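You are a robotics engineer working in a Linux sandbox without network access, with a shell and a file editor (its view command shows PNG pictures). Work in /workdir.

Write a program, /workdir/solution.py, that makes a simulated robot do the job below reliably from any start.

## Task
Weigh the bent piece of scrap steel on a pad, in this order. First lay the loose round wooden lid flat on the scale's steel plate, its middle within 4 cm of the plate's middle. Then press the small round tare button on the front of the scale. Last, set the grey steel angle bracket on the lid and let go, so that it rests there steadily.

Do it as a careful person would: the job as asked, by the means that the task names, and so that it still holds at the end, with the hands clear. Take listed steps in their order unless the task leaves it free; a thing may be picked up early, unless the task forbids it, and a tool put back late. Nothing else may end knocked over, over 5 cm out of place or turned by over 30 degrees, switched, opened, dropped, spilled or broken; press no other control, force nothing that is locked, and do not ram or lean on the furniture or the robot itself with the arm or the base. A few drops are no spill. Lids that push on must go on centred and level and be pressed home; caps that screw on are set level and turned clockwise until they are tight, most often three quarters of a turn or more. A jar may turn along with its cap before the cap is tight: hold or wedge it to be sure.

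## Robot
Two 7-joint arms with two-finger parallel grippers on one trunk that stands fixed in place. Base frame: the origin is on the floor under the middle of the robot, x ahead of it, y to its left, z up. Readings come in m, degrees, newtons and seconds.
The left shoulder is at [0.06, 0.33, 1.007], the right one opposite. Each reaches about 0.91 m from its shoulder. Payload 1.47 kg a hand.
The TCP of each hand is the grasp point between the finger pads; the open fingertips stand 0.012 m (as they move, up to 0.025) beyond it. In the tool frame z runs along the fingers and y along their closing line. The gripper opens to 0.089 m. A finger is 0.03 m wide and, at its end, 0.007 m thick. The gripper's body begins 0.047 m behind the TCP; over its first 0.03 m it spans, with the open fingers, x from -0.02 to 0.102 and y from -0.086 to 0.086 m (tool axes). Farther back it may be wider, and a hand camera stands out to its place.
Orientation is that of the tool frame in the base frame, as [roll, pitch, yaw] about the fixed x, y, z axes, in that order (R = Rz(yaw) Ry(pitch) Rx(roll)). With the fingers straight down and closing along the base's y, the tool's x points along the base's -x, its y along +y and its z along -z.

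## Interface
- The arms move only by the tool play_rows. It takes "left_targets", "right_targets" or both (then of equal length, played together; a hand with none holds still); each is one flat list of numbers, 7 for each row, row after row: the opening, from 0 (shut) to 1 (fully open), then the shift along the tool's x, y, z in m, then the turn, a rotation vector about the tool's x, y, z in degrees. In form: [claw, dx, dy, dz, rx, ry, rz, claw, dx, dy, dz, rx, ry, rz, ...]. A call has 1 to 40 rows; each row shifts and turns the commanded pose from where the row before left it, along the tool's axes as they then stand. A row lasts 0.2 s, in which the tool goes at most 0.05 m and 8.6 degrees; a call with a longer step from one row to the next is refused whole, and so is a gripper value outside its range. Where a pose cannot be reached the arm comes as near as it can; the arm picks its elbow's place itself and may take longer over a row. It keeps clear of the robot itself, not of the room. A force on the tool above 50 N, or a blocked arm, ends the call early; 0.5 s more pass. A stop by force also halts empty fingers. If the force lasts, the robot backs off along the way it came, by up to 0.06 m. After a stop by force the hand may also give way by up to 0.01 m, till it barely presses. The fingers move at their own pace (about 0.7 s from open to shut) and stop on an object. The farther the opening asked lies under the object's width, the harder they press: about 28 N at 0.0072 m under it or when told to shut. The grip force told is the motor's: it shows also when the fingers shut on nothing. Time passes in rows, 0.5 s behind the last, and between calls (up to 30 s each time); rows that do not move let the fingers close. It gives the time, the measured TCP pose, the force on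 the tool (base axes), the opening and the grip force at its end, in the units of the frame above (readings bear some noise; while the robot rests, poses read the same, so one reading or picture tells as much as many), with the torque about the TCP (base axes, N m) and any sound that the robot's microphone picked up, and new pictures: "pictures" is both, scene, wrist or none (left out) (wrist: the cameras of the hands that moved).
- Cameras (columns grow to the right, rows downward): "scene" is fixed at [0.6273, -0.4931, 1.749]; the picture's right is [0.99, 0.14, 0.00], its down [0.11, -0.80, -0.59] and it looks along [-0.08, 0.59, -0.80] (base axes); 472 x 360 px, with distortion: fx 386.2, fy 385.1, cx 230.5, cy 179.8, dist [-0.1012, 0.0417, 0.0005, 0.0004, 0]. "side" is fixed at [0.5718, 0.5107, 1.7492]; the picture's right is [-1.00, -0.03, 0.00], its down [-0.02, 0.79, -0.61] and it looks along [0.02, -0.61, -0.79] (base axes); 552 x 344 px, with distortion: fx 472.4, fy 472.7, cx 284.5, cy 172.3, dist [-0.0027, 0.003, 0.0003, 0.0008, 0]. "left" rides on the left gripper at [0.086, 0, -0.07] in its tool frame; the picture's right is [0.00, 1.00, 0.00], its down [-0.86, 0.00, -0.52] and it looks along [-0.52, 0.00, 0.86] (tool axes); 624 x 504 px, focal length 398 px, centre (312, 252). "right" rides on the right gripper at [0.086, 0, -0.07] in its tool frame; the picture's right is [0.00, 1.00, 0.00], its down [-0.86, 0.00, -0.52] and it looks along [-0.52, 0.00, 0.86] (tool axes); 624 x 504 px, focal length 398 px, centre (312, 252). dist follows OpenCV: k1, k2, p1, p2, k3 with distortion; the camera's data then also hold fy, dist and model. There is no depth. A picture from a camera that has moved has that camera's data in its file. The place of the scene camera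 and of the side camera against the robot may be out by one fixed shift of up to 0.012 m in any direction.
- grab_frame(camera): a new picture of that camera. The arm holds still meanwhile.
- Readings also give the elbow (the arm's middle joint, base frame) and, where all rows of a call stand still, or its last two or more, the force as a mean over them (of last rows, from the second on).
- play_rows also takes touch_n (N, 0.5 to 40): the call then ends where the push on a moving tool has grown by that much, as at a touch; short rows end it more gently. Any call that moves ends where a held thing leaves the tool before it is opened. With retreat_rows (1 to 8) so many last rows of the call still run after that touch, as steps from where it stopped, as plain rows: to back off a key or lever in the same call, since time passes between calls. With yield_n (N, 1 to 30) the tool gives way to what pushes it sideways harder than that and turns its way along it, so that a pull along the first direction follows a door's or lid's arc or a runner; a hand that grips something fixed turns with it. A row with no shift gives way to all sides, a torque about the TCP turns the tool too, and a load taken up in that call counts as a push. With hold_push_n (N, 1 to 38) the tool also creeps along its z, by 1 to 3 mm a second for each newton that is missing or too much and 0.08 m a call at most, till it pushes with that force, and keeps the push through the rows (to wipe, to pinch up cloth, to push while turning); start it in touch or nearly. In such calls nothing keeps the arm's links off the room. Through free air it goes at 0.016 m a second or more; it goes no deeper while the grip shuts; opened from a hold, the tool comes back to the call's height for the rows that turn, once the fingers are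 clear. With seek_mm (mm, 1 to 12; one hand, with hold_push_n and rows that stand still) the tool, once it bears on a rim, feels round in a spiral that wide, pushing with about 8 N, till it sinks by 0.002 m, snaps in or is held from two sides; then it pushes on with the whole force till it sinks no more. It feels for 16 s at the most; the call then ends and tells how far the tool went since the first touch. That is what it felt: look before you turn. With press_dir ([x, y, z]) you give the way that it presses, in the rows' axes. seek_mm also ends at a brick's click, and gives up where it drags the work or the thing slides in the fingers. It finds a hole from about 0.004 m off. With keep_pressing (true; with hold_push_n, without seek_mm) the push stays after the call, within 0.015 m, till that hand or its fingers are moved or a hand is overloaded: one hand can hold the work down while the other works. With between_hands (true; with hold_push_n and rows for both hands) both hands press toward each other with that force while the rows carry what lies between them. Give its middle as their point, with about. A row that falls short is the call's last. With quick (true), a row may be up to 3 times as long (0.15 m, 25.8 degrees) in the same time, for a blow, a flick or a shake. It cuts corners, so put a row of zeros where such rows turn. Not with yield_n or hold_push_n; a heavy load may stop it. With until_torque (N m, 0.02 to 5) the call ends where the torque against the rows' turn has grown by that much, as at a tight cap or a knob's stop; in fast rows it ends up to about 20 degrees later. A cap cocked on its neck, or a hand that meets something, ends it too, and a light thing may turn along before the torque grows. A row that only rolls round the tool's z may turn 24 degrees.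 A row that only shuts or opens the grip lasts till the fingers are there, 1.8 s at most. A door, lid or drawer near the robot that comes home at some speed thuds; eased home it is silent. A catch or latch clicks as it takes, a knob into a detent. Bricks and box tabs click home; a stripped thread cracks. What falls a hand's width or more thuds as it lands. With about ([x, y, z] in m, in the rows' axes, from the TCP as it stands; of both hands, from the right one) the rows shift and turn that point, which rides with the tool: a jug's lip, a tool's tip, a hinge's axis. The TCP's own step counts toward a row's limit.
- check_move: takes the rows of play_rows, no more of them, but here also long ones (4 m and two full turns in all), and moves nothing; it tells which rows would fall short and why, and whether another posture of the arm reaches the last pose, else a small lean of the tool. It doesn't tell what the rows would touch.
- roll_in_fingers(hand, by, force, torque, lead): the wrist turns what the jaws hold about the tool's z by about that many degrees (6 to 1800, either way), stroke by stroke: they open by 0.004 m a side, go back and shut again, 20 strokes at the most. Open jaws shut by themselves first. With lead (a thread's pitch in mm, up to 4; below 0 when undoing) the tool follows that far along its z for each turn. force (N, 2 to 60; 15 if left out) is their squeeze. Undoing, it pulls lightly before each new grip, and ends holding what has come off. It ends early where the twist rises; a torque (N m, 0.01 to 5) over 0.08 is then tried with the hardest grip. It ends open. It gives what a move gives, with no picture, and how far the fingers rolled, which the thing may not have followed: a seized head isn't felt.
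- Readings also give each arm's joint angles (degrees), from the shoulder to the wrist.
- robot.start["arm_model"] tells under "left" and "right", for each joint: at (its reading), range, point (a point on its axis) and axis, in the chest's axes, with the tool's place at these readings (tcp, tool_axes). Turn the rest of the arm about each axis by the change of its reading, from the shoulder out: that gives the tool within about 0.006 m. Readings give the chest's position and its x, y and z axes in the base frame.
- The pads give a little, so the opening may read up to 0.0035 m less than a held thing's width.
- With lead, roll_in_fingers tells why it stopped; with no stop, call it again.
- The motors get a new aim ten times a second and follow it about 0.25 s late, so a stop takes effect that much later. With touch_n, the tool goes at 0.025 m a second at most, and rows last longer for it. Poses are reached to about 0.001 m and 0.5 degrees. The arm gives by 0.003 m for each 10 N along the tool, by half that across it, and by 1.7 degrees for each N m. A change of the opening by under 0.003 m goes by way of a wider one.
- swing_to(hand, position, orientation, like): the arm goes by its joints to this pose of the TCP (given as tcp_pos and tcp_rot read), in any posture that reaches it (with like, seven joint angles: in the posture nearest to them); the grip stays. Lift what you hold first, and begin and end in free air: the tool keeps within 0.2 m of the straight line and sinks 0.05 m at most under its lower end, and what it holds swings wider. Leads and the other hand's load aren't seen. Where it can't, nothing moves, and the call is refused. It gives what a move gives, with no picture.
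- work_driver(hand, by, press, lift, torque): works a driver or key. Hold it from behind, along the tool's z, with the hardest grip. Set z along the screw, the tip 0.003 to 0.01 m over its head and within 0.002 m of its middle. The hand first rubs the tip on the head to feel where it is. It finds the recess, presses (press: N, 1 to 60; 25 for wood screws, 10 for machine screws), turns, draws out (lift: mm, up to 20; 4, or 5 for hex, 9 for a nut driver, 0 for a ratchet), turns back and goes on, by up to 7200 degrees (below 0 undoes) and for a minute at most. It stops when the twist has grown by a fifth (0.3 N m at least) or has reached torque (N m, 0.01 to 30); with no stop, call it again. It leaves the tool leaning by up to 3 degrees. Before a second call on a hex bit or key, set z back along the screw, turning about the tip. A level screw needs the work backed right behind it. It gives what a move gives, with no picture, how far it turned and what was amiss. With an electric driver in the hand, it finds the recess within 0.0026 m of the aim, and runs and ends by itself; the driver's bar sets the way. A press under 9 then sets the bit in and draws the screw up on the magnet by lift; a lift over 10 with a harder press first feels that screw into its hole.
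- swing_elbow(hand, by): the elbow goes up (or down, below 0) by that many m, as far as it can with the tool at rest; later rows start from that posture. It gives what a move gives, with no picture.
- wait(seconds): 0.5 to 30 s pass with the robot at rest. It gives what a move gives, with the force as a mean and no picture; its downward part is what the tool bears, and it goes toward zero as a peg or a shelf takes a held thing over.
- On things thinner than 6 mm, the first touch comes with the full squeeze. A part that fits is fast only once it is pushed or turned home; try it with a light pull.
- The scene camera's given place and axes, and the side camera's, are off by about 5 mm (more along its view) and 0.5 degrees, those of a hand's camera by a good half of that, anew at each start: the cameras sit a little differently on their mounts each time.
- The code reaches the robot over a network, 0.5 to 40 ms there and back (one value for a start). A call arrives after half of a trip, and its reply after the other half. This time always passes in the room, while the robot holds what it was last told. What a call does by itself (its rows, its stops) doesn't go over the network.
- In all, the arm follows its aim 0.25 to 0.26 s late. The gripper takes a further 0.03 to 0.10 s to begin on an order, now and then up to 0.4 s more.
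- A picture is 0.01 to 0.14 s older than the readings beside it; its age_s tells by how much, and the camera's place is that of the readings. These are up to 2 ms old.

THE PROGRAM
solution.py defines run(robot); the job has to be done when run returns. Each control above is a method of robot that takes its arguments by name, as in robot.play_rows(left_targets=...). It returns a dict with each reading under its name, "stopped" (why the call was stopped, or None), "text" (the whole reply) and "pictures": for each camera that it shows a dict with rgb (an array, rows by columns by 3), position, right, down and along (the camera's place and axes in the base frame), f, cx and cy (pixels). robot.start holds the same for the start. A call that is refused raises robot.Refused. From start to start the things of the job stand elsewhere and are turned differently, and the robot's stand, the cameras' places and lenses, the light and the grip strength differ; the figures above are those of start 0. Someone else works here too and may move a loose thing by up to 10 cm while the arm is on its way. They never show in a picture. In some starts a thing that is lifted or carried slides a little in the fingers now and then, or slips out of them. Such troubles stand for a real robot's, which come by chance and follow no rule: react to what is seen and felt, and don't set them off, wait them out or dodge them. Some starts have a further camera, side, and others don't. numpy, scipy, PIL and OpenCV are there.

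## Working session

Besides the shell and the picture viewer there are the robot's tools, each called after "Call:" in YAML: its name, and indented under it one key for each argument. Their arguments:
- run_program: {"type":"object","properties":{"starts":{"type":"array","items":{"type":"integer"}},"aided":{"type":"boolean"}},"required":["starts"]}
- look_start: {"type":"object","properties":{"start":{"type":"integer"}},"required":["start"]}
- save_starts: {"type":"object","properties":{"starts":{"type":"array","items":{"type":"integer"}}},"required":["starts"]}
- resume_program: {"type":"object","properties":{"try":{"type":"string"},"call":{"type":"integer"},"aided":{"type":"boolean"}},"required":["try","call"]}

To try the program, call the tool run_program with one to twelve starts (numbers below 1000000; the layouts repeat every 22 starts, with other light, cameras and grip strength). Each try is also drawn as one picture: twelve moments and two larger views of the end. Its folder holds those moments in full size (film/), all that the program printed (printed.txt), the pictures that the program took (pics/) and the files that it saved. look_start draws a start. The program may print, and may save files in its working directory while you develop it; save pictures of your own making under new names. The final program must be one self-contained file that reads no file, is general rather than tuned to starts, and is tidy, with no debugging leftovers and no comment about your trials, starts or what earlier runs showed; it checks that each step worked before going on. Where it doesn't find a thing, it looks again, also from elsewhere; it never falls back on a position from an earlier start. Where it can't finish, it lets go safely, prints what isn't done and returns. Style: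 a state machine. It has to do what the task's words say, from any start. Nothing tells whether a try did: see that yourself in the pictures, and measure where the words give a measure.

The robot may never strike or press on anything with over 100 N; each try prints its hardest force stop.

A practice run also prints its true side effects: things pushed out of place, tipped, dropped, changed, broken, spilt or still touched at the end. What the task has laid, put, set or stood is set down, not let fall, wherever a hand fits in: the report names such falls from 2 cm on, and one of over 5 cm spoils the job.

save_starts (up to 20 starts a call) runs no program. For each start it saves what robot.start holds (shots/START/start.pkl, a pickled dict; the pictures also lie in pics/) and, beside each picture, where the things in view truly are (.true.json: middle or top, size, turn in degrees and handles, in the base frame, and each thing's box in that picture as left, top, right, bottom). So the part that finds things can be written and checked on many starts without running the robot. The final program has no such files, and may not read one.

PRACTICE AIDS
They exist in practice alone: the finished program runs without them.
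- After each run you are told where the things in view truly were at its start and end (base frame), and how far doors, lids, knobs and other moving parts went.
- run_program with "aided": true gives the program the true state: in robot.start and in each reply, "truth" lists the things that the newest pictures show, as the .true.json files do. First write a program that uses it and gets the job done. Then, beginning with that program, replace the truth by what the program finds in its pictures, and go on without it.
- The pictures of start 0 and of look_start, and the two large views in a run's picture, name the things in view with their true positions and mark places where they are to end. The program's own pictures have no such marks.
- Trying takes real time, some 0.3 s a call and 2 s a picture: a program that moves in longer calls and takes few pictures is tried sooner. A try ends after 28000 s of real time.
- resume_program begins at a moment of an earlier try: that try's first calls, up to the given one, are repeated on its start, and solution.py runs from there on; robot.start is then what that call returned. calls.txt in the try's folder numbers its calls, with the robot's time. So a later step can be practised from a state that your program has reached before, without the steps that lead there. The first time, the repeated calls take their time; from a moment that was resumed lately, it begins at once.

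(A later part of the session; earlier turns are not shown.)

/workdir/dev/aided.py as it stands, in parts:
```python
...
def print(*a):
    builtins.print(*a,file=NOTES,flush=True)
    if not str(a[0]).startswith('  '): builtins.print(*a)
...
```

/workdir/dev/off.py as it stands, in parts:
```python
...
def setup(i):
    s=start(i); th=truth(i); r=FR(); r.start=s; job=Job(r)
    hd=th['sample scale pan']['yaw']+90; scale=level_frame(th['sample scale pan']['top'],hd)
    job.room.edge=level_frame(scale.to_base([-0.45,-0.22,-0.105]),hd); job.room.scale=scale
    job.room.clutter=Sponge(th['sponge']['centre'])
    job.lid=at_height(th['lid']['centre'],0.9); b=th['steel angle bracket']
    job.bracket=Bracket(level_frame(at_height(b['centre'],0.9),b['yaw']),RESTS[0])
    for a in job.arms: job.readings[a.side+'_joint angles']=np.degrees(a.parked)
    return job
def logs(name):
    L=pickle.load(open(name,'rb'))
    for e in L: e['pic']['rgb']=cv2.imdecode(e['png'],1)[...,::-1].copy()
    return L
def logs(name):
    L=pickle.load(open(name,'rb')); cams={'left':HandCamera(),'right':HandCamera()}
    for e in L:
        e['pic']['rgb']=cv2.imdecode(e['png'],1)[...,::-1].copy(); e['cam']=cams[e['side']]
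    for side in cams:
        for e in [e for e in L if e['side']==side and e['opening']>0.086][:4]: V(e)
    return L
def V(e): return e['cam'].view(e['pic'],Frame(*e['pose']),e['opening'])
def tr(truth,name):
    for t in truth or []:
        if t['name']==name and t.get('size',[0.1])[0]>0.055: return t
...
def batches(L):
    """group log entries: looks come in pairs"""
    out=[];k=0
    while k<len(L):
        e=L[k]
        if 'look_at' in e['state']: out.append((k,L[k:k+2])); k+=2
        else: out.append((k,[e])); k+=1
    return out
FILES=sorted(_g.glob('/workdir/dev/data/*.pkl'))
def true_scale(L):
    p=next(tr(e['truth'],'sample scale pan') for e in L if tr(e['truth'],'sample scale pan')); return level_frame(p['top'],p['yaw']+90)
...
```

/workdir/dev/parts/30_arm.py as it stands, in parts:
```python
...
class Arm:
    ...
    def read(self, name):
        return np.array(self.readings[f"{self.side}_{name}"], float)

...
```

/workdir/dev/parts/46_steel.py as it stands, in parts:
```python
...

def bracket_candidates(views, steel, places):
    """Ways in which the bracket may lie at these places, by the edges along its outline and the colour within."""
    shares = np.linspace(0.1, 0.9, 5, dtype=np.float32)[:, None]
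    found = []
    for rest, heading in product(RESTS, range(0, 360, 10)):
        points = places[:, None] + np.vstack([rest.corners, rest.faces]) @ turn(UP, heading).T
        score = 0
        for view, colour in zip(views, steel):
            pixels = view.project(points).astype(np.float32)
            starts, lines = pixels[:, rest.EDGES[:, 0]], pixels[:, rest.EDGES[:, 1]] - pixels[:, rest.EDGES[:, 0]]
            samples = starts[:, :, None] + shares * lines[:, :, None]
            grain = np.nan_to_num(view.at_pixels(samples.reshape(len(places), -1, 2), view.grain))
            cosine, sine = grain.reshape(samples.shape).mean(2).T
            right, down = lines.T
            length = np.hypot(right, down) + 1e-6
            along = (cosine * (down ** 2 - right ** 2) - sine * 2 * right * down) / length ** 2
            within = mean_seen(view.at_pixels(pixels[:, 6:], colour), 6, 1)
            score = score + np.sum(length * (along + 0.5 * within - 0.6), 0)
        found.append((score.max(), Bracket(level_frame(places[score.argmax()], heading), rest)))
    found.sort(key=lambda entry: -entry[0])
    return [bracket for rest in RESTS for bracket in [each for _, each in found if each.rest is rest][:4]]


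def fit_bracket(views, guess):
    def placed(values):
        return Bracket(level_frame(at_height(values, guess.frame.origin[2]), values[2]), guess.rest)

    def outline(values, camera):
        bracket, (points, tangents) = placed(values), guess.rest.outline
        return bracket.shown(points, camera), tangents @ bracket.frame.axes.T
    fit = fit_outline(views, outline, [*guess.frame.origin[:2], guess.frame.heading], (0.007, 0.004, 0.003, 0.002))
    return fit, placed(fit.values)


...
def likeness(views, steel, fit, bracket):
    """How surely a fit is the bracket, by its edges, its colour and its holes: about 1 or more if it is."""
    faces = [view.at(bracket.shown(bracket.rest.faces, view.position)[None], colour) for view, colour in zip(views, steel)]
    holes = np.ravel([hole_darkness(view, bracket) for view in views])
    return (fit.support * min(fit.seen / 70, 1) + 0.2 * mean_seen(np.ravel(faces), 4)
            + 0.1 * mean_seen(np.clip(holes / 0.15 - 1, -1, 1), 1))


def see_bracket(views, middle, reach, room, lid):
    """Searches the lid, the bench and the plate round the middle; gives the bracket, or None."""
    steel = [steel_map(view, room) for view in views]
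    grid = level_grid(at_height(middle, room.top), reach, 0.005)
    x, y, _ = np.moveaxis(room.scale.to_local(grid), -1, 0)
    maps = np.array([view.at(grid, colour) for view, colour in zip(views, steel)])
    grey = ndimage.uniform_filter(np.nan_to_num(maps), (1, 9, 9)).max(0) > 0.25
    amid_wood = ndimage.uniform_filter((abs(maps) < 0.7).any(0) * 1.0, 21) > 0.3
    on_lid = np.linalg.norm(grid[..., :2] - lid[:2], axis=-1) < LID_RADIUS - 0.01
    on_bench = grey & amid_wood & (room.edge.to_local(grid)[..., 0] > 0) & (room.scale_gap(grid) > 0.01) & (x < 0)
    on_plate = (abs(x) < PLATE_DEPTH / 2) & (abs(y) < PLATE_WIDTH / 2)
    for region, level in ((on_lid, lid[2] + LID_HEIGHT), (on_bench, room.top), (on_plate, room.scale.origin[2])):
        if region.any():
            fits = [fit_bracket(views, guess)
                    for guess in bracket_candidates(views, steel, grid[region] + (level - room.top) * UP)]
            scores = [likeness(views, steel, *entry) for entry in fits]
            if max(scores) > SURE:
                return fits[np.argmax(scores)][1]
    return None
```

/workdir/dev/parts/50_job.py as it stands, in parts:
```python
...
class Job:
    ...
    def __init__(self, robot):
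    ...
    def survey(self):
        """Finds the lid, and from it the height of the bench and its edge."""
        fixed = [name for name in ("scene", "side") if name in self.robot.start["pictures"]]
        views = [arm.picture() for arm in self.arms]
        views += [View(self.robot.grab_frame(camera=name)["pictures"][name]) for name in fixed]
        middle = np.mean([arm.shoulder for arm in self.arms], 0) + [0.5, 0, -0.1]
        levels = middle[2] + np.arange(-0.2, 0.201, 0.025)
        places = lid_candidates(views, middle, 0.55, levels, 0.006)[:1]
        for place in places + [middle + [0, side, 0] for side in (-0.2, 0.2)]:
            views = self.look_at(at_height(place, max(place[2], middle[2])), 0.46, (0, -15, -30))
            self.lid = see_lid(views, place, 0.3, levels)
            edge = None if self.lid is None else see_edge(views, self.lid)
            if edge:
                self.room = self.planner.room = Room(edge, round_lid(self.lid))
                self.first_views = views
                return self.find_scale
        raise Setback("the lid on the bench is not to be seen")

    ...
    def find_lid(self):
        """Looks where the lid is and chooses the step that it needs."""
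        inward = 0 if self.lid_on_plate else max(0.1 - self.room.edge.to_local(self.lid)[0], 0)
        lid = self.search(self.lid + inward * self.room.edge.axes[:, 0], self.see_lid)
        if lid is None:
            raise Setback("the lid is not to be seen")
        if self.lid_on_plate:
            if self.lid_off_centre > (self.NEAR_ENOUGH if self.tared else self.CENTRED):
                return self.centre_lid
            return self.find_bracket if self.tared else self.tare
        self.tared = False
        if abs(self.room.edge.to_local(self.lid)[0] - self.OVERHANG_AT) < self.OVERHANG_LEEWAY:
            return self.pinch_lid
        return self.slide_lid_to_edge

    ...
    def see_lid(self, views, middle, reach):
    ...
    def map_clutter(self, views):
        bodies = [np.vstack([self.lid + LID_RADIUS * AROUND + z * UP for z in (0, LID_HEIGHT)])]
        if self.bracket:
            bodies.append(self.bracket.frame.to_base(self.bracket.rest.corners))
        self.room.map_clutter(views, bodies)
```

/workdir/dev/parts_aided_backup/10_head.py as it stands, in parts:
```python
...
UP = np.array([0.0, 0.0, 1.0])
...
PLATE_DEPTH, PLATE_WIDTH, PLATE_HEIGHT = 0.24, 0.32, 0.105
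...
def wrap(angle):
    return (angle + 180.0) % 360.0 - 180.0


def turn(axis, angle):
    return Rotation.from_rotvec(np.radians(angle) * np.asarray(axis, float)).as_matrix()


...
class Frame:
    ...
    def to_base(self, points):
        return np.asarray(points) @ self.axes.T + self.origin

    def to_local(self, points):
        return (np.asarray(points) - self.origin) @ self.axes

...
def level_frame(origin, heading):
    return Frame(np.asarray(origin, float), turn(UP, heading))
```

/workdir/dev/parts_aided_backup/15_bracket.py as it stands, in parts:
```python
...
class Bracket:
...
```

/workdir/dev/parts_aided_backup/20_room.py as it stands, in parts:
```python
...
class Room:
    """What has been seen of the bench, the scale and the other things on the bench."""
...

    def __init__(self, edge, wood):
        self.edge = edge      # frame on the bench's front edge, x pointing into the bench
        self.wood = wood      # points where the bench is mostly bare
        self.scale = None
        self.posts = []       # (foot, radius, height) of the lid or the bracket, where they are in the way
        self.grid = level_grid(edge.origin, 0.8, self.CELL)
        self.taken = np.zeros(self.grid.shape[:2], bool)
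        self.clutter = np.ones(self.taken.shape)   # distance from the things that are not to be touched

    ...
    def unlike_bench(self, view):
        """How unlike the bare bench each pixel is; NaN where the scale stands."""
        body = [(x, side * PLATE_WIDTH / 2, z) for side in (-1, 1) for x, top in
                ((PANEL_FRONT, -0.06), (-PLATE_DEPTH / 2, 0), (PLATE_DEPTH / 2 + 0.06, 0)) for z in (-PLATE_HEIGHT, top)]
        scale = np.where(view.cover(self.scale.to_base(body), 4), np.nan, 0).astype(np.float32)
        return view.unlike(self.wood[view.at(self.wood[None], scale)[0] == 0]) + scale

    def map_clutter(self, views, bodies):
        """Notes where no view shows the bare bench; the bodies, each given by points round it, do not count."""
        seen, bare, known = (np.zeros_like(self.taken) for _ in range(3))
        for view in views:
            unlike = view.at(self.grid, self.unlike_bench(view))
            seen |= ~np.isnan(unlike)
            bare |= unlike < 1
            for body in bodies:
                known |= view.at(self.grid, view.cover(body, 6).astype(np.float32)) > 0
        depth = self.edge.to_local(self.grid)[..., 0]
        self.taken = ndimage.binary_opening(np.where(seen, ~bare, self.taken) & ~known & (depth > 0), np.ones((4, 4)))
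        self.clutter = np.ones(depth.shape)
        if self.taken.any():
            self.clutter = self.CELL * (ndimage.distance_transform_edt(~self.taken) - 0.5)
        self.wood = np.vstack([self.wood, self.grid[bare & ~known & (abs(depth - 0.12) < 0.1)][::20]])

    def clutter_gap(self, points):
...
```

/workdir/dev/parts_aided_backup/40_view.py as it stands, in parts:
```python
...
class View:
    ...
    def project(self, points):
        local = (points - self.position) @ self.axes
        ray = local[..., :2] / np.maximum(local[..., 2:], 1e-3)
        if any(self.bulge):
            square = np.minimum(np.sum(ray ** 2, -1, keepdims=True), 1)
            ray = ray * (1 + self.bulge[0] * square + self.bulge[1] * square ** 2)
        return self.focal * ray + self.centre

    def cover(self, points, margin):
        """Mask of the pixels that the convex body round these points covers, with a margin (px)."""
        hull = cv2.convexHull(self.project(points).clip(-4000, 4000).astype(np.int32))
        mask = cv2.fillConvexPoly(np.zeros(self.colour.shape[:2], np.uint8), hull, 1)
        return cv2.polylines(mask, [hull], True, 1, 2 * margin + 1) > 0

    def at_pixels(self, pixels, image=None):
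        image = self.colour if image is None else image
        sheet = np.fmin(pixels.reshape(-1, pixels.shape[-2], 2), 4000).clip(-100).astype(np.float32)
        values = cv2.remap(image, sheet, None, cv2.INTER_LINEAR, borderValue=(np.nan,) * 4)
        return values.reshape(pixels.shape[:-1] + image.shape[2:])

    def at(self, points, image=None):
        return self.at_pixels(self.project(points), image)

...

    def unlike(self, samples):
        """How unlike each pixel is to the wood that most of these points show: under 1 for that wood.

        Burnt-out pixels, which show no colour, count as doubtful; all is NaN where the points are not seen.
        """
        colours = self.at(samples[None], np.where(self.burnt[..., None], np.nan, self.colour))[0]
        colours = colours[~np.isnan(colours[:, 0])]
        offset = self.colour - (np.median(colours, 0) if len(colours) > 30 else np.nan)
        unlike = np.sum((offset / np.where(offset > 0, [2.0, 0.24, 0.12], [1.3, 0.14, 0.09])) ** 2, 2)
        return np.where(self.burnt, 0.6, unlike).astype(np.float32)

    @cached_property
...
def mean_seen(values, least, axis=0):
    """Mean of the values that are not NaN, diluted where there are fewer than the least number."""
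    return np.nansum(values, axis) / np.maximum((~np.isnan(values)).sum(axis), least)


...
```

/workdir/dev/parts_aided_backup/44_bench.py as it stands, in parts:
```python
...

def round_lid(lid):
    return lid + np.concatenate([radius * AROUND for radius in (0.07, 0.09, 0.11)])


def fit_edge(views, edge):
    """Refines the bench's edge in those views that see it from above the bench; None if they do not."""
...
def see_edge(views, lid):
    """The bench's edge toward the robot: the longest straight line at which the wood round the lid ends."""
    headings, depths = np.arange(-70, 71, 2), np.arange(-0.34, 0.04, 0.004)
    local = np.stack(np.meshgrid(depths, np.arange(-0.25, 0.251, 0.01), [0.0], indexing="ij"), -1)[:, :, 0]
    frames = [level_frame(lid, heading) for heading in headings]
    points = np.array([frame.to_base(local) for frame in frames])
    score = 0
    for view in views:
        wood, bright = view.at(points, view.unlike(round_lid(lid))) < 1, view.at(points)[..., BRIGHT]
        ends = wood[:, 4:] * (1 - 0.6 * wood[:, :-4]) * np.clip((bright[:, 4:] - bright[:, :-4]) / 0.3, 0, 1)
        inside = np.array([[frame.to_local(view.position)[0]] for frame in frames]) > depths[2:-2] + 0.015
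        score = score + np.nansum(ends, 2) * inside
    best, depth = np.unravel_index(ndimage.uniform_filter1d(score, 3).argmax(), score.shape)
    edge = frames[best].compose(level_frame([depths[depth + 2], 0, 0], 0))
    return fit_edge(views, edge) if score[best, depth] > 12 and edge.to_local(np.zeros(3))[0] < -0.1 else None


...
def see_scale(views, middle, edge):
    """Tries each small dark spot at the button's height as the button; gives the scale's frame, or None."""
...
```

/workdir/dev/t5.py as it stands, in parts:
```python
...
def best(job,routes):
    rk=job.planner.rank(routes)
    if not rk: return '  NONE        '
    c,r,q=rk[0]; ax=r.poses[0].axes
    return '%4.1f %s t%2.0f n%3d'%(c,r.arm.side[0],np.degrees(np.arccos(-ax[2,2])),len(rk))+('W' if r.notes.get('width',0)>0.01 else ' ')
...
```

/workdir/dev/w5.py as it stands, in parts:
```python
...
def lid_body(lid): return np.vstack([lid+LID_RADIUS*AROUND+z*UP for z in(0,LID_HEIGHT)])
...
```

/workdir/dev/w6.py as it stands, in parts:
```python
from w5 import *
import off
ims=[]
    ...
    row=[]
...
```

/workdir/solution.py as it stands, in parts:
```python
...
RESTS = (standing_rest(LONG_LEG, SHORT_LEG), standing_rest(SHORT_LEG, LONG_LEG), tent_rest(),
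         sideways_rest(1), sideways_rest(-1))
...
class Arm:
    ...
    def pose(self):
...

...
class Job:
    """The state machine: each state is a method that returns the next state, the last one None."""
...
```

View /workdir/dev/m.png

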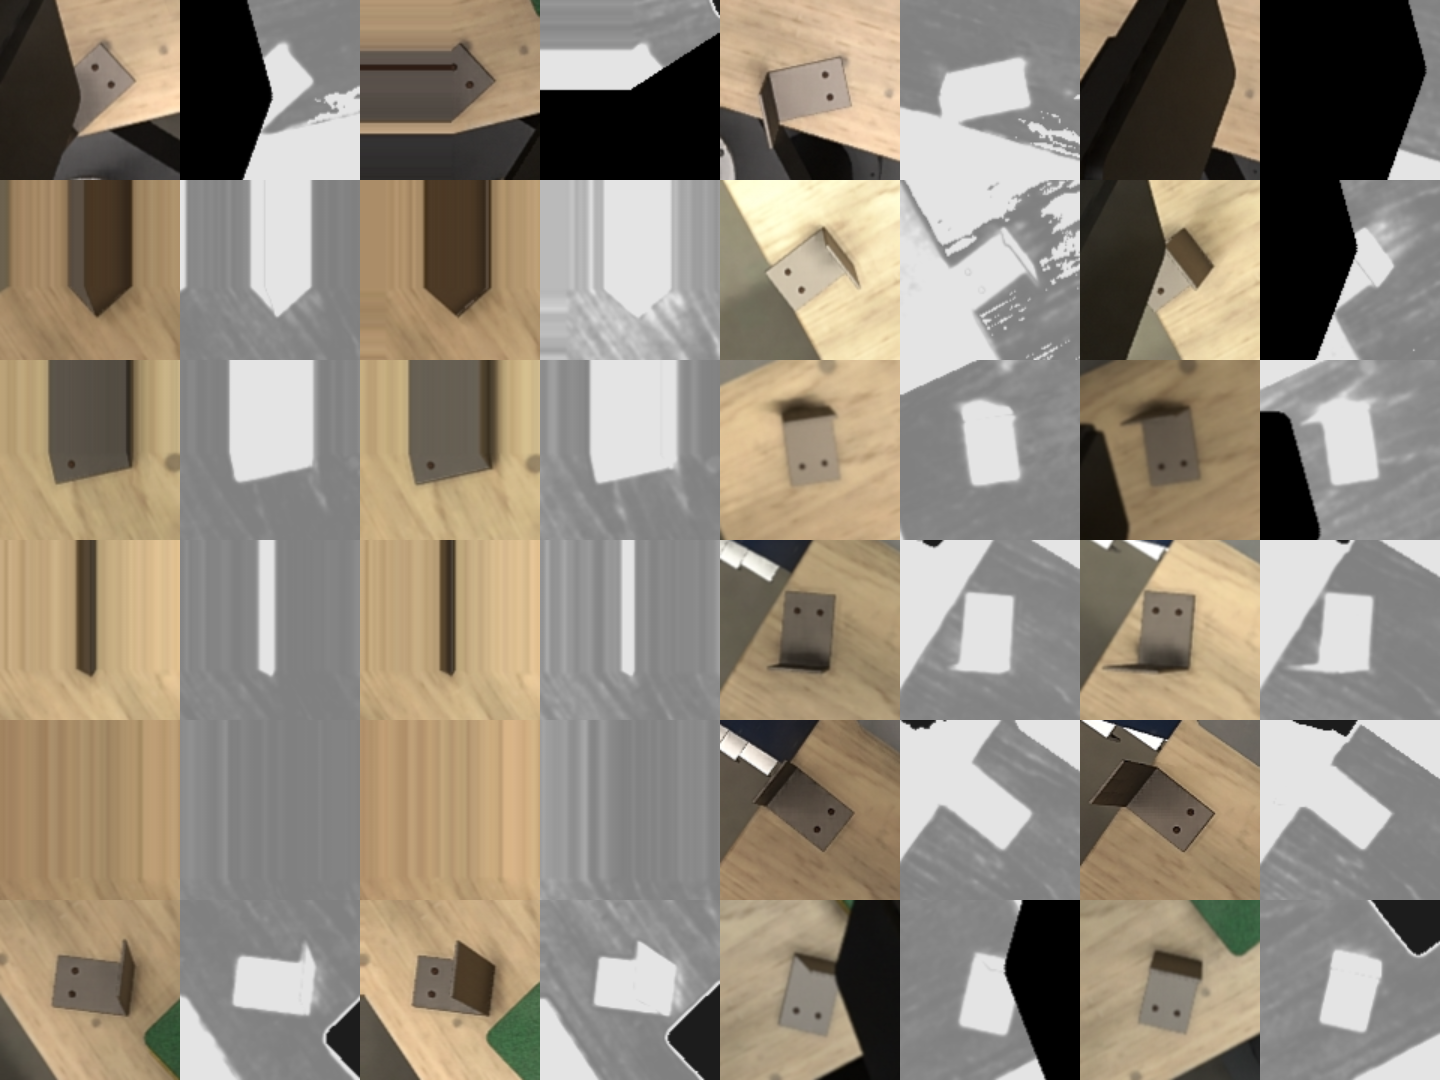

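```bash
cd /workdir/dev; python3 - <<'EOF'
s=open('parts/46_steel.py').read()
old=s[s.index('def bracket_candidates'):s.index('def fit_bracket')]
s=s.replace(old,'''def match_bracket(view, steel, rest, points):
    """For each set of corners and face points: how well edges run along the outline, with steel within."""
    pixels = view.project(points).astype(np.float32)
    starts, ends = pixels[:, rest.EDGES[:, 0]], pixels[:, rest.EDGES[:, 1]]
    grain = sum(np.nan_to_num(view.at_pixels(starts + share * (ends - starts), view.grain))
                for share in (0.125, 0.375, 0.625, 0.875)) / 4
    right, down = np.moveaxis(ends - starts, 2, 0)
    length = np.hypot(right, down) + 1e-6
    along = (grain[..., 0] * (down ** 2 - right ** 2) - grain[..., 1] * 2 * right * down) / length ** 2
    within = mean_seen(view.at_pixels(pixels[:, 6:], steel), 6, 1)
    return np.sum(length * (along + 0.5 * within[:, None] - 0.6), 1)


def bracket_candidates(views, steel, places):
    """For each way of lying, the few places and headings that match best."""
    headings = np.arange(0, 360, 10)
    for rest in RESTS:
        turned = [np.vstack([rest.corners, rest.faces]) @ turn(UP, heading).T for heading in headings]
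        score = np.array([sum(match_bracket(view, colour, rest, places[:, None] + points)
                              for view, colour in zip(views, steel)) for points in turned])
        for _ in range(10):
            heading, place = np.unravel_index(score.argmax(), score.shape)
            yield Bracket(level_frame(places[place], headings[heading]), rest)
            score[np.ix_(abs(wrap(headings - headings[heading])) < 25,
                         np.linalg.norm(places - places[place], axis=1) < 0.025)] = -np.inf


''')
open('parts/46_steel.py','w').write(s)
EOF
cat > w7.py <<'EOF'
from w5 import *
import off
G=globals(); lk=likeness; REC=[]
def spy(views,steel,fit,b):
    q=lk(views,steel,fit,b); REC.append((q,fit,b)); return q
off.likeness=spy; off.SURE=9
for f in FILES[int(sys.argv[1])::2]:
    L=logs(f); vs=[V(e) for e in L[:4]]
    T=np.array(tr(L[0]['truth'],'lid')['centre']); T[2]=0.9
    lid=see_lid(vs[:2],T+0.01,0.2,(0.905,)); R=Room(see_edge(vs[:2],lid),round_lid(lid))
    R.scale=see_scale(vs[2:4],true_scale(L).to_base([-0.2,0,0]),R.edge); R.map_clutter(vs[:2],[lid_body(lid)])
    o=f[-7:-4]; BT=None
    for k,B in batches(L):
        st=B[0]['state'].split('/')[0]
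        if not(st=='find_bracket' or (st=='survey') or k==18): continue
        T=next((tr(b['truth'],'steel angle bracket') for b in B if tr(b['truth'],'steel angle bracket')),None)
        BT=T or BT or next(tr(e['truth'],'steel angle bracket') for e in L if tr(e['truth'],'steel angle bracket'))
        c=np.array(BT['centre'])-0.0225*UP; vv=[V(b) for b in B]; REC.clear(); t=time.time()
        mid=np.mean([v.position+v.axes[:,2]*(0.9-v.position[2])/v.axes[2,2] for v in vv],0)
        l=R.scale.origin if k>17 and 'find_bracket' in str([e['state'] for e in L]) else lid
        see_bracket(vv,c if k>20 else mid,0.2 if k>4 else 0.25,R,l)
        ok=lambda b:b.rest is RESTS[0] and np.linalg.norm(b.frame.origin-c)<0.008 and abs(wrap(b.frame.heading-BT['yaw']))<8
        g=max([r[0] for r in REC if ok(r[2])],default=0); w=max([r for r in REC if not ok(r[2])],key=lambda r:r[0])
        o+=' | %d %.2f %.2f%s'%(k,g,w[0],'' if w[0]<0.9 or w[0]<g-0.15 else '(r%d d%.0f z%.2f n%d)'%(RESTS.index(w[2].rest),np.linalg.norm((w[2].frame.origin-c)[:2])*1000,w[2].frame.origin[2],w[1].seen))
    print(o,'%.1fs'%(time.time()-t),flush=True)
EOF
(python3 w7.py 0 > o1.txt &  python3 w7.py 1 > o2.txt; wait); cat o1.txt o2.txt
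```

```text
110 | 0 0.00 0.84 | 2 1.01 0.79 | 18 0.00 0.79 6.4s
112 | 0 1.15 0.91 | 2 1.20 1.03 | 18 0.00 0.82 | 21 1.23 0.97 | 29 1.21 0.90 6.0s
114 | 0 0.00 0.75 | 2 1.20 0.87 | 18 0.00 0.74 6.3s
116 | 0 1.23 0.85 | 2 0.99 0.90 | 18 0.00 0.90(r3 d215 z1.01 n111) | 21 1.23 0.98 | 29 1.26 0.91 5.6s
118 | 0 0.00 0.67 | 2 1.25 0.86 | 18 0.00 0.81 5.7s
120 | 0 0.00 0.68 | 2 1.19 0.88 | 18 1.23 0.80 5.8s
122 | 0 0.00 0.97(r3 d340 z1.01 n78) | 2 1.11 0.85 | 18 0.00 0.63 | 21 1.21 1.02 | 29 1.25 0.98 7.3s
124 | 0 0.00 0.78 | 2 1.10 0.84 | 18 0.00 0.73 | 21 1.17 0.96 | 29 1.23 0.96 5.3s
126 | 0 0.00 0.76 | 2 1.14 0.95 | 18 0.00 0.79 | 21 1.27 0.96 | 29 1.27 1.00 5.7s
128 | 0 0.00 0.93(r0 d352 z1.01 n70) | 2 1.25 1.01 | 18 0.00 0.77 | 21 1.28 0.88 | 29 1.28 0.90 5.5s
130 | 0 0.00 0.68 | 2 1.24 0.89 | 18 0.00 0.84 | 21 1.23 0.93 | 29 1.26 0.95 5.6s
141 | 0 1.30 0.98 | 2 1.21 0.93 | 18 0.00 0.83 | 21 1.21 0.90 | 29 1.26 0.94 5.7sTraceback (most recent call last):
  File "/workdir/dev/w7.py", line 21, in <module>
    see_bracket(vv,c if k>20 else mid,0.2 if k>4 else 0.25,R,l)
    ~~~~~~~~~~~^^^^^^^^^^^^^^^^^^^^^^^^^^^^^^^^^^^^^^^^^^^^^^^^
  File "<string>", line 76, in see_bracket
  File "<string>", line 13, in steel_map
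  File "<string>", line 29, in unlike_bench
  File "<string>", line 58, in unlike
  File "<string>", line 44, in at
  File "<string>", line 39, in at_pixels
ValueError: cannot reshape array of size 0 into shape (0,2)
```

```bash
cd /workdir/dev; python3 - <<'EOF'
s=open('parts/40_view.py').read()
s=s.replace('''    def unlike(self, samples):
        """How unlike each pixel is to the wood that most of these points show: under 1 for that wood.

        Burnt-out pixels, which show no colour, count as doubtful; all is NaN where the points are not seen.
        """
        colours = self.at(samples[None], np.where(self.burnt[..., None], np.nan, self.colour))[0]
        colours = colours[~np.isnan(colours[:, 0])]
        offset = self.colour - (np.median(colours, 0) if len(colours) > 30 else np.nan)
        unlike = np.sum((offset / np.where(offset > 0, [2.0, 0.24, 0.12], [1.3, 0.14, 0.09])) ** 2, 2)
        return np.where(self.burnt, 0.6, unlike).astype(np.float32)
''','''    def unlike(self, samples, left_out=False):
        """How unlike each pixel is to the wood that most of these points show: under 1 for that wood.

        Burnt-out pixels show no colour and count as doubtful. Pixels left out are NaN.
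        """
        colours = self.at(samples[None], np.where((self.burnt | left_out)[..., None], np.nan, self.colour))[0]
        colours = colours[~np.isnan(colours[:, 0])]
        offset = self.colour - (np.median(colours, 0) if len(colours) > 30 else np.nan)
        unlike = np.sum((offset / np.where(offset > 0, [2.0, 0.24, 0.12], [1.3, 0.14, 0.09])) ** 2, 2)
        return np.where(left_out, np.nan, np.where(self.burnt, 0.6, unlike)).astype(np.float32)
''')
open('parts/40_view.py','w').write(s)
s=open('parts/20_room.py').read()
s=s.replace('''        scale = np.where(view.cover(self.scale.to_base(body), 4), np.nan, 0).astype(np.float32)
        return view.unlike(self.wood[view.at(self.wood[None], scale)[0] == 0]) + scale
''','''        return view.unlike(self.grid[self.wood][::5], view.cover(self.scale.to_base(body), 4))
''').replace('''    def __init__(self, edge, wood):
        self.edge = edge      # frame on the bench's front edge, x pointing into the bench
        self.wood = wood      # points where the bench is mostly bare
''','''    def __init__(self, edge):
        self.edge = edge      # frame on the bench's front edge, x pointing into the bench
''').replace('''        self.taken = np.zeros(self.grid.shape[:2], bool)
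''','''        self.wood = (abs(edge.to_local(self.grid)[..., :2] - [0.12, 0]) < [0.1, 0.25]).all(2)   # mostly bare bench
        self.taken = np.zeros_like(self.wood)
''').replace("        self.wood = np.vstack([self.wood, self.grid[bare & ~known & (abs(depth - 0.12) < 0.1)][::20]])\n","        self.wood = np.where(seen, bare & ~known & (abs(depth - 0.12) < 0.1), self.wood)\n")
s=s.replace("return view.unlike(self.grid[self.wood][::5],","return view.unlike(np.vstack([self.edge.origin, self.grid[self.wood][::5]]),")
open('parts/20_room.py','w').write(s)
s=open('parts/44_bench.py').read()
s=s.replace('''def round_lid(lid):
    return lid + np.concatenate([radius * AROUND for radius in (0.07, 0.09, 0.11)])


''','').replace("view.unlike(round_lid(lid))","view.unlike(round_lid)").replace("    score = 0\n    for view in views:\n        wood","    round_lid = lid + np.concatenate([radius * AROUND for radius in (0.07, 0.09, 0.11)])\n    score = 0\n    for view in views:\n        wood")
open('parts/44_bench.py','w').write(s)
s=open('parts/46_steel.py').read()
s=s.replace("fit.support * min(fit.seen / 70, 1)","fit.support * min(0.5 + fit.seen / 240, 1)")
s=s.replace("on_plate = (abs(x) < PLATE_DEPTH / 2) & (abs(y) < PLATE_WIDTH / 2)","on_plate = (abs(x) < PLATE_DEPTH / 2 - 0.015) & (abs(y) < PLATE_WIDTH / 2 - 0.015)")
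open('parts/46_steel.py','w').write(s)
EOF
sed -i 's/Room(edge, round_lid(self.lid))/Room(edge)/' parts/50_job.py; sed -i 's/,round_lid(lid))/)/' w5.py w6.py w7.py
(python3 w7.py 0 > o1.txt &  python3 w7.py 1 > o2.txt; wait); cat o1.txt o2.txt
```

```text
rt2 | 0 1.17 0.91 | 2 1.14 0.90 | 18 0.00 0.72 | 22 1.21 0.91 | 30 1.20 0.94 5.1s
111 | 0 0.00 0.83 | 2 1.15 0.92 | 18 0.00 0.80 | 21 1.23 0.89 | 29 1.28 0.91 6.0s
113 | 0 0.00 0.81 | 2 0.00 0.67 | 18 0.00 0.77 | 21 1.22 0.91 | 29 1.26 0.99 6.6s
115 | 0 0.00 0.71 | 2 1.17 0.88 | 18 1.21 0.84 5.6s
117 | 0 0.00 0.82 | 2 1.24 0.89 | 18 0.00 0.69 | 21 1.17 0.91 | 29 1.21 0.99 5.3s
119 | 0 1.26 0.92 | 2 1.18 0.90 | 18 1.03 0.88 5.8s
121 | 0 0.00 0.88 | 2 1.07 0.76 | 18 0.00 0.80 | 21 1.23 1.00 | 29 1.22 0.93 5.3s
123 | 0 1.02 0.83 | 2 1.20 0.92 | 18 0.00 0.83 | 21 1.22 0.92 | 29 1.28 1.00 5.3s
125 | 0 1.06 0.79 | 2 0.00 0.68 | 18 0.00 0.80 | 21 1.25 0.97 | 29 1.29 0.93 5.9s
127 | 0 0.00 0.83 | 2 1.21 0.74 | 18 0.00 0.80 | 21 1.29 0.88 | 29 1.28 0.91 5.4s
129 | 0 0.00 0.71 | 2 1.22 1.01 | 18 0.00 0.81 | 21 1.24 0.94 | 29 1.27 0.98 6.4s
131 | 0 1.21 0.87 | 2 1.17 0.81 | 18 0.00 0.79 | 21 1.18 0.92 | 29 1.25 0.95 5.5s
110 | 0 0.00 0.84 | 2 1.01 0.79 | 18 0.00 0.79 6.4s
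112 | 0 1.15 0.91 | 2 1.20 1.01 | 18 0.00 0.82 | 21 1.23 0.96 | 29 1.21 0.90 5.8s
114 | 0 0.00 0.75 | 2 1.17 0.86 | 18 0.00 0.74 6.6s
116 | 0 1.23 0.84 | 2 0.99 0.90 | 18 0.00 0.88 | 21 1.23 0.98 | 29 1.26 0.91 5.1s
118 | 0 0.00 0.67 | 2 1.25 0.85 | 18 0.00 0.81 5.7s
120 | 0 0.00 0.68 | 2 1.18 0.88 | 18 1.23 0.80 5.5s
122 | 0 0.00 0.83 | 2 1.11 0.85 | 18 0.00 0.63 | 21 1.21 1.02 | 29 1.25 0.98 7.6s
124 | 0 0.00 0.75 | 2 1.10 0.84 | 18 0.00 0.72 | 21 1.17 0.96 | 29 1.23 0.96 5.5s
126 | 0 0.00 0.76 | 2 1.14 0.95 | 18 0.00 0.79 | 21 1.27 0.96 | 29 1.27 1.00 5.4s
128 | 0 0.00 0.81 | 2 1.25 1.01 | 18 0.00 0.77 | 21 1.28 0.88 | 29 1.28 0.90 5.3s
130 | 0 0.00 0.69 | 2 1.24 0.88 | 18 0.00 0.82 | 21 1.23 0.93 | 29 1.26 0.95 5.8s
141 | 0 1.30 0.98 | 2 1.21 0.93 | 18 0.00 0.82 | 21 1.21 0.87 | 29 1.26 0.94 5.3s
```

```bash
cd /workdir/dev; cat > wrap.py <<'EOF'


import pickle, time, builtins, traceback
np.set_printoptions(precision=4, suppress=True, linewidth=160)
NOTES=open('notes.txt','w')
def print(*a):
    builtins.print(*a,file=NOTES,flush=True)
    if not str(a[0]).startswith('  '): builtins.print(*a)
def tr(truth,name):
    for t in truth or []:
        if t['name']==name and t.get('size',[0.1])[0]>0.055: return t
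def state_name():
    return '/'.join(f.name for f in traceback.extract_stack() if hasattr(Job,f.name) and f.name not in('run','picture','note'))
LOG=[]; TR={}
class Dev(Job):
    def note(self,tag,picture=True):
        a=self.arm
        if a: print(f"  {state_name()} {tag} t={self.readings['t']} {a.side} o={a.opening} F={a.read('wrist_force')} err={((a.pose.origin-a.aim.origin)*1000).round()}", [k for k in self.readings['text'].split('\n') if k.startswith('heard')] or '')
    def see_lid(self,*a):
        r=Job.see_lid(self,*a); t=TR.get('lid')
        self.note(f"LID {r} true {t and t['centre']} tilt {t and t['tilt']} edge {r is not None and self.room.edge.to_local(r)[0].round(4)}"); return r
    def see_bracket(self,*a):
        r=Job.see_bracket(self,*a); t=TR.get('steel angle bracket')
        self.note(f"BRK {r and (r.frame.origin,round(r.frame.heading),RESTS.index(r.rest))} true {t and (t['centre'],t['yaw'],t['tilt'])}"); return r
    def enter(self,ranked):
        r=Job.enter(self,ranked); ax=r[1][0].axes
        self.note(f"n={len(ranked)} best={ranked[0][0]:.1f} tilt={np.degrees(np.arccos(-ax[2,2])):.0f} w={self.route.notes.get('width')}"); return r
class Spy:
    def __init__(s,r): s.r=r; s.start=r.start; s.Refused=r.Refused; s.f=open('spy.txt','w')
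    def __getattr__(s,n):
        def f(**k):
            a={x:(np.round(y,3).tolist() if not x.endswith('targets') else len(y)//7) if isinstance(y,list) else y for x,y in k.items()}
            h=k.get('hand') or ('left' if 'left_targets' in k else 'right')
            try: o=getattr(s.r,n)(**k)
            except s.Refused as e: builtins.print(n,a,'REFUSED',e,file=s.f,flush=True); raise
            builtins.print(n,a,'->',o.get('t'),o.get(h+'_tcp_pos'),o.get(h+'_opening'),o.get(h+'_joint angles'),[l for l in o['text'].split('\n') if not l.startswith(('left_','right_','chest','t:','left j','right j'))],file=s.f,flush=True)
            if n=='grab_frame' and k['camera'] in('left','right'):
                arm=s.job.arms[k['camera']=='right']; pic=dict(o['pictures'][arm.side]); rgb=pic.pop('rgb')
                LOG.append(dict(tag='',state=state_name(),t=s.job.readings['t'],side=arm.side,pic=pic,png=cv2.imencode('.png',rgb[...,::-1])[1],truth=o.get('truth'),opening=arm.opening,pose=(arm.pose.origin,arm.pose.axes)))
                for nm in('lid','steel angle bracket'):
                    if tr(o.get('truth'),nm): TR[nm]=tr(o.get('truth'),nm)
            return o
        return f
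def run(robot):
    spy=Spy(robot); job=spy.job=Dev(spy); t0=time.process_time()
    try: job.run()
    finally:
        pickle.dump(LOG,open('log.pkl','wb')); print('cpu',round(time.process_time()-t0),'mount',[round(a.camera.mount.support,2) for a in job.arms])
EOF
cat parts/*.py wrap.py > ../solution.py; python3 -c "import ast;ast.parse(open('/workdir/solution.py').read())"; grep -n "at_height_of\|self.picture\|setbacks" parts/*.py
```

```text
(no output)
```

Call:
run_program:
  starts: [0,3]
  aided: true

```text
start 0: the program ran to its end; ended at 234 s after 157 calls; force stops 0; side effects: none; picture: runs/017_start0/film.png
truly, at the start (base frame, m): lid middle [0.51, -0.15, 0.913], turned 90.0 degrees; sample scale pan top [0.83, 0.07, 1.005], turned -90.0 degrees; sample scale tare button middle [0.666, 0.01, 0.964], slid to -0.0 (shut 0.0, open 0.002); steel angle bracket middle [0.502, 0.115, 0.922], turned 34.0 degrees; sponge middle [0.49, 0.0, 0.916]
truly, at the end (base frame, m): lid middle [0.832, 0.072, 1.018], turned 70.0 degrees; sample scale pan top [0.83, 0.07, 1.005], turned -90.0 degrees; sample scale tare button middle [0.666, 0.01, 0.964], slid to -0.0 (shut 0.0, open 0.002); steel angle bracket middle [0.833, 0.073, 1.053], turned 97.0 degrees
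truly, parts that move: sample scale tare button slides from 0 (shut) to 2 (open) mm: -0 at the start, -0 to 1.1 on the way, -0 at the end; spray bottle trigger turns from 0 (shut) to 20 (open) degrees: -0 at the start, -0 to -0 on the way, -0 at the end; left sample bench drawer slides from 0 (shut) to 415 (open) mm: 0 at the start, 0 to 0 on the way, 0 at the end
Done: the lid is on the plate, the scale is tared and the bracket rests on the lid.
cpu 31 mount [1.0, 1.0]

start 3: the program ran to its end; ended at 228 s after 154 calls; force stops 0; side effects: none; picture: runs/017_start3/film.png
truly, at the start (base frame, m): lid middle [0.537, 0.255, 0.913], turned 135.0 degrees; sample scale pan top [0.608, 0.636, 1.005], turned -45.0 degrees; sample scale tare button middle [0.535, 0.478, 0.964], slid to -0.0 (shut 0.0, open 0.002); steel angle bracket middle [0.265, 0.392, 0.922], turned 164.0 degrees; sponge middle [0.417, 0.346, 0.916]; sample scale middle [0.594, 0.622, 1.11], turned -45.0 degrees; batch ticket middle [0.636, 0.141, 0.9], turned -49.0 degrees
truly, at the end (base frame, m): lid middle [0.605, 0.639, 1.018], turned 134.0 degrees; sample scale pan top [0.608, 0.636, 1.005], turned -45.0 degrees; sample scale tare button middle [0.535, 0.478, 0.964], slid to -0.0 (shut 0.0, open 0.002); steel angle bracket middle [0.605, 0.64, 1.053], turned -85.0 degrees
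truly, parts that move: sample scale tare button slides from 0 (shut) to 2 (open) mm: -0 at the start, -0 to 1.4 on the way, -0 at the end; spray bottle trigger turns from 0 (shut) to 20 (open) degrees: -0 at the start, -0 to -0 on the way, -0 at the end; left sample bench drawer slides from 0 (shut) to 415 (open) mm: 0 at the start, 0 to 0 on the way, 0 at the end
Done: the lid is on the plate, the scale is tared and the bracket rests on the lid.
cpu 28 mount [1.0, 0.81]
```

```bash
cd /workdir/runs; cut -c1-230 017_start0/notes.txt; grep -h "pressed\|check " 017_start3/notes.txt | cut -c1-200; grep -h "pressed" 016*/notes.txt | cut -c1-200
```

```text
  survey/look_at/enter n=147 best=0.3 tilt=31 w=None t=11.2 right o=0.0886 F=[ 0.3  0.4 -0.7] err=[-1. -1. -1.] 
  find_scale/look_at/enter n=341 best=0.3 tilt=31 w=None t=22.4 left o=0.0886 F=[-0.2 -0.1  0.8] err=[ 0. -1. -0.] 
  find_scale/search/look_at/enter n=509 best=0.3 tilt=31 w=None t=30.6 left o=0.0886 F=[0.  0.2 0.3] err=[-0.  0.  1.] 
  find_scale/search/see_bracket BRK (array([0.5009, 0.1148, 0.9006]), 34, 0) true ([0.502, 0.115, 0.922], 34.0, 0) t=35.0 left o=0.0886 F=[-0.2  0.  -0.5] err=[ 1. -1. -0.] 
  find_lid/search/look_at/enter n=567 best=0.3 tilt=31 w=None t=42.1 left o=0.0886 F=[ 0.7  0.  -0.2] err=[ 0. -0. -0.] 
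  find_lid/search/see_lid LID [ 0.5096 -0.1497  0.8996] true [0.51, -0.15, 0.913] tilt 0 edge 0.1289 t=46.1 left o=0.0886 F=[ 0.3  0.9 -0.1] err=[0. 0. 1.] 
  slide_lid_to_edge/slide_lid/enter n=391 best=0.2 tilt=25 w=None t=49.6 left o=0.0886 F=[0.8 0.  0.3] err=[0. 0. 0.] 
  slide_lid_to_edge/slide_lid/check_lid lid check 72 1.00 [1. 0. 0.] t=50.6 left o=0.0886 F=[0.7 0.9 1.1] err=[0. 0. 0.] 
  slide_lid_to_edge/slide_lid/check_lid lid check 42 1.00 [ 0.  0. -1.] t=53.6 left o=0.05 F=[-0.3  0.2 -0.7] err=[-1.  1.  2.] 
  slide_lid_to_edge/slide_lid on lid t=59.1 left o=0.0197 F=[0.2 0.2 0.8] err=[0. 0. 0.] 
  slide_lid_to_edge/slide_lid slid t=66.0 left o=0.0197 F=[0.6 0.3 0.1] err=[0. 0. 0.] 
  find_lid/search/look_at/enter n=545 best=0.1 tilt=31 w=None t=69.5 left o=0.0197 F=[0.3 0.3 0.1] err=[1. 0. 1.] 
  find_lid/search/see_lid LID [ 0.4039 -0.1503  0.9018] true [0.405, -0.15, 0.913] tilt 0 edge 0.0234 t=75.0 left o=0.0886 F=[-1.1  0.1 -0.5] err=[-1. -0. -0.] 
  pinch_lid/enter n=49 best=0.4 tilt=90 w=None t=81.3 left o=0.0886 F=[-0.3  0.4 -1. ] err=[1. 0. 0.] 
  pinch_lid/check_lid lid check 49 0.94 [-6. -1.  3.] t=84.2 left o=0.05 F=[ 0.9  0.  -0.2] err=[-0.  0.  0.] 
  pinch_lid stand_off t=85.8 left o=0.05 F=[ 0.2 -0.9 -0.5] err=[1. 1. 0.] 
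  pinch_lid felt edge t=89.7 left o=0.05 F=[-0.4 -0.3  0.7] err=[0. 0. 0.] 
  pinch_lid pinched t=92.3 left o=0.0259 F=[-0.2 -0.1 -0.3] err=[ 1.  1. -1.] 
  lay_lid lifted t=96.3 left o=0.0259 F=[-0.1 -0.1 -0.3] err=[ 0.  2. -1.] 
  lay_lid over t=100.6 left o=0.0259 F=[-0.2  0.1 -0.3] err=[ 1.  3. -0.] 
  lay_lid laid t=103.1 left o=0.0253 F=[ 0.   0.3 -0.5] err=[0. 0. 0.] 
  find_lid/search/look_at/enter n=287 best=0.5 tilt=31 w=None t=114.4 left o=0.0604 F=[-0.2 -0.1  0.9] err=[-0. -0.  0.] 
  find_lid/search/see_lid LID [0.7301 0.1028 1.0037] true [0.73, 0.103, 1.018] tilt 0 edge 0.3493 t=120.0 left o=0.0891 F=[0.  0.  0.2] err=[ 0. -0. -0.] 
  centre_lid/slide_lid/enter n=80 best=0.5 tilt=45 w=None t=123.0 left o=0.0891 F=[-0.5  0.9  0.7] err=[ 0. -1. -0.] 
  centre_lid/slide_lid/check_lid lid check 72 1.00 [ 0.  0. -2.] t=124.0 left o=0.0891 F=[ 0.6  0.3 -0.5] err=[ 0. -1. -1.] 
  centre_lid/slide_lid/check_lid lid check 27 1.00 [ 1.  0. -2.] t=127.8 left o=0.0498 F=[-1.   0.   0.3] err=[ 1.  1. -0.] 
  centre_lid/slide_lid on lid t=133.1 left o=0.0197 F=[ 0.  -0.5  0.3] err=[0. 0. 0.] 
  centre_lid/slide_lid slid t=139.9 left o=0.0197 F=[ 0.8  0.4 -0.5] err=[0. 0. 0.] 
  find_lid/search/look_at/enter n=148 best=0.3 tilt=46 w=None t=144.1 left o=0.0197 F=[ 0.   0.3 -0.4] err=[ 0. -1.  0.] 
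  find_lid/search/see_lid LID [0.8328 0.0718 1.004 ] true [0.832, 0.072, 1.018] tilt 0 edge 0.452 t=150.3 left o=0.0887 F=[-0.4 -0.2  0.4] err=[-2.  0. -1.] 
  tare/enter n=498 best=0.2 tilt=31 w=None t=153.5 left o=0.0887 F=[ 0.1 -0.5  0.1] err=[ 1. -0. -1.] 
  tare pressed t=162.8 left o=0.0 F=[-0.9 -0.2  1.3] err=[0. 0. 0.] ['heard: click']
  find_bracket/search/look_at/enter n=583 best=0.2 tilt=31 w=None t=169.0 left o=0.0 F=[-0.8 -0.1  0. ] err=[-0. -0. -0.] 
  find_bracket/search/see_bracket BRK (array([0.5009, 0.1146, 0.9006]), 33, 0) true ([0.502, 0.115, 0.922], 34.0, 0) t=175.6 left o=0.0888 F=[ 0.6 -0.9 -0.2] err=[-1. -1. -2.] 
  pick_bracket/enter n=154 best=0.4 tilt=45 w=0.002 t=186.9 left o=0.0888 F=[0.2 0.  0.7] err=[0. 0. 0.] 
  pick_bracket/check_bracket bracket check 82 0.98 [1. 0. 0.] 1.1 t=187.9 left o=0.0888 F=[0.6 0.  0.2] err=[0. 0. 0.] 
  pick_bracket/check_bracket bracket check 61 0.97 [ 1. -1.  0.] 3.7 t=190.9 left o=0.0495 F=[0.6 0.  0.5] err=[0. 0. 0.] 
  pick_bracket gripped t=200.1 left o=0.0025 F=[ 0.  -0.3 -0.1] err=[ 1.  1. -0.] 
  set_bracket lifted t=202.6 left o=0.0025 F=[ 0.5  0.3 -1.2] err=[-0.  1.  0.] 
  set_bracket/check_lid lid check 47 0.96 [ 0.  1. -1.] t=206.8 left o=0.0025 F=[-0.6  0.2 -0.6] err=[-1. -1. -0.] 
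  set_bracket placed t=210.6 left o=0.0025 F=[-0.9 -0.4  1.6] err=[0. 0. 0.] 
  find_bracket/search/look_at/enter n=180 best=0.6 tilt=51 w=None t=218.4 left o=0.0319 F=[-0.4  0.2  0.9] err=[1. 1. 1.] 
  find_bracket/search/see_bracket BRK (array([0.833 , 0.0725, 1.0306]), 96, 0) true ([0.833, 0.073, 1.053], 97.0, 0) t=224.0 left o=0.0888 F=[-1.3 -0.3  0. ] err=[-2. -1. -1.] 
  check/check_bracket bracket check 82 1.00 [ 0. -0.  0.] -0.7 t=229.0 left o=0.0888 F=[ 0.1  0.4 -0.6] err=[-2. -1. -1.] 
  check/check_lid lid check 72 1.00 [ 0.  0. -2.] t=230.1 left o=0.0888 F=[-0.2  0.1  0.4] err=[-2. -1. -1.] 
Done: the lid is on the plate, the scale is tared and the bracket rests on the lid.
cpu 31 mount [1.0, 1.0]
  slide_lid_to_edge/slide_lid/check_lid lid check 72 1.00 [-1.  0. -2.] t=49.1 left o=0.089 F=[0.4 0.2 0.1] err=[-0. -0. -1.] 
  slide_lid_to_edge/slide_lid/check_lid lid check 58 0.98 [-1. -0. -1.] t=51.9 left o=0.0498 F=[-0.4 -0.4  0.5] err=[1. 1. 1.] 
  pinch_lid/check_lid lid check 56 0.91 [-3. -4.  2.] t=83.8 left o=0.0501 F=[-0.2 -0.5  0.3] err=[ 1.  0. -1.] 
  centre_lid/slide_lid/check_lid lid check 72 1.00 [-0.  0. -2.] t=120.6 left o=0.0888 F=[ 0.2 -0.3 -0.3] err=[ 1. -0. -0.] 
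  centre_lid/slide_lid/check_lid lid check 41 1.00 [ 0. -1. -2.] t=124.4 left o=0.0498 F=[ 0.4 -0.7 -0.2] err=[ 1.  1. -0.] 
  tare pressed t=157.9 left o=0.0 F=[-0.7  0.5  1.1] err=[0. 0. 0.] ['heard: click']
  pick_bracket/check_bracket bracket check 82 0.87 [-2. -2.  0.] -1.7 t=180.7 left o=0.089 F=[-0.4 -1.2  0.1] err=[ 0. -0.  0.] 
  pick_bracket/check_bracket bracket check 77 0.88 [-2. -1.  0.] -0.1 t=183.8 left o=0.0498 F=[ 0.   1.  -0.8] err=[-0. -1.  2.] 
  set_bracket/check_lid lid check 58 0.90 [-0. -1. -2.] t=201.4 left o=0.0023 F=[-0.3 -1.  -0.4] err=[-1. -0. -2.] 
  check/check_bracket bracket check 78 1.00 [ 0. -1.  0.] 0.3 t=224.5 left o=0.0887 F=[ 0.8 -0.7  0.3] err=[ 1.  0. -3.] 
  check/check_lid lid check 72 1.00 [ 0. -1. -2.] t=225.6 left o=0.0887 F=[ 0.2 -0.2 -0.9] err=[ 1.  0. -3.] 
  pressed t=158.2 right o=0.0 F=[-2.1  0.1  0.7] err=[0. 0. 0.] ['heard: click']
  pressed t=140.7 left o=0.0001 F=[-0.9 -1.5  1. ] err=[0. 0. 0.] ['heard: click']
  pressed t=140.1 left o=0.0 F=[-0.1  0.4  2.2] err=[0. 0. 0.] ['heard: click']
  pressed t=148.3 left o=0.0001 F=[-1.6  0.5  1.9] err=[0. 0. 0.] ['heard: click']
  pressed t=146.6 left o=0.0 F=[-1.2  0.2  1.2] err=[0. 0. 0.] ['heard: click']
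  pressed t=140.4 left o=0.0001 F=[-0.3  0.   1.7] err=[0. 0. 0.] ['heard: click']
  pressed t=142.1 right o=0.0 F=[-1.  -0.4  2.3] err=[0. 0. 0.] ['heard: click']
  pressed t=139.2 right o=0.0001 F=[-0.9 -0.2  1.3] err=[0. 0. 0.] ['heard: click']
  pressed t=145.6 left o=0.0 F=[-0.5  0.   1. ] err=[0. 0. 0.] ['heard: click']
  pressed t=143.3 left o=0.0001 F=[-1.5 -0.4  1.9] err=[0. 0. 0.] ['heard: click']
  pressed t=145.3 left o=0.0 F=[-1.   0.4  2.6] err=[0. 0. 0.] ['heard: click']
  pressed t=143.0 left o=0.0 F=[-0.4 -0.4  1.6] err=[0. 0. 0.] ['heard: click']
```

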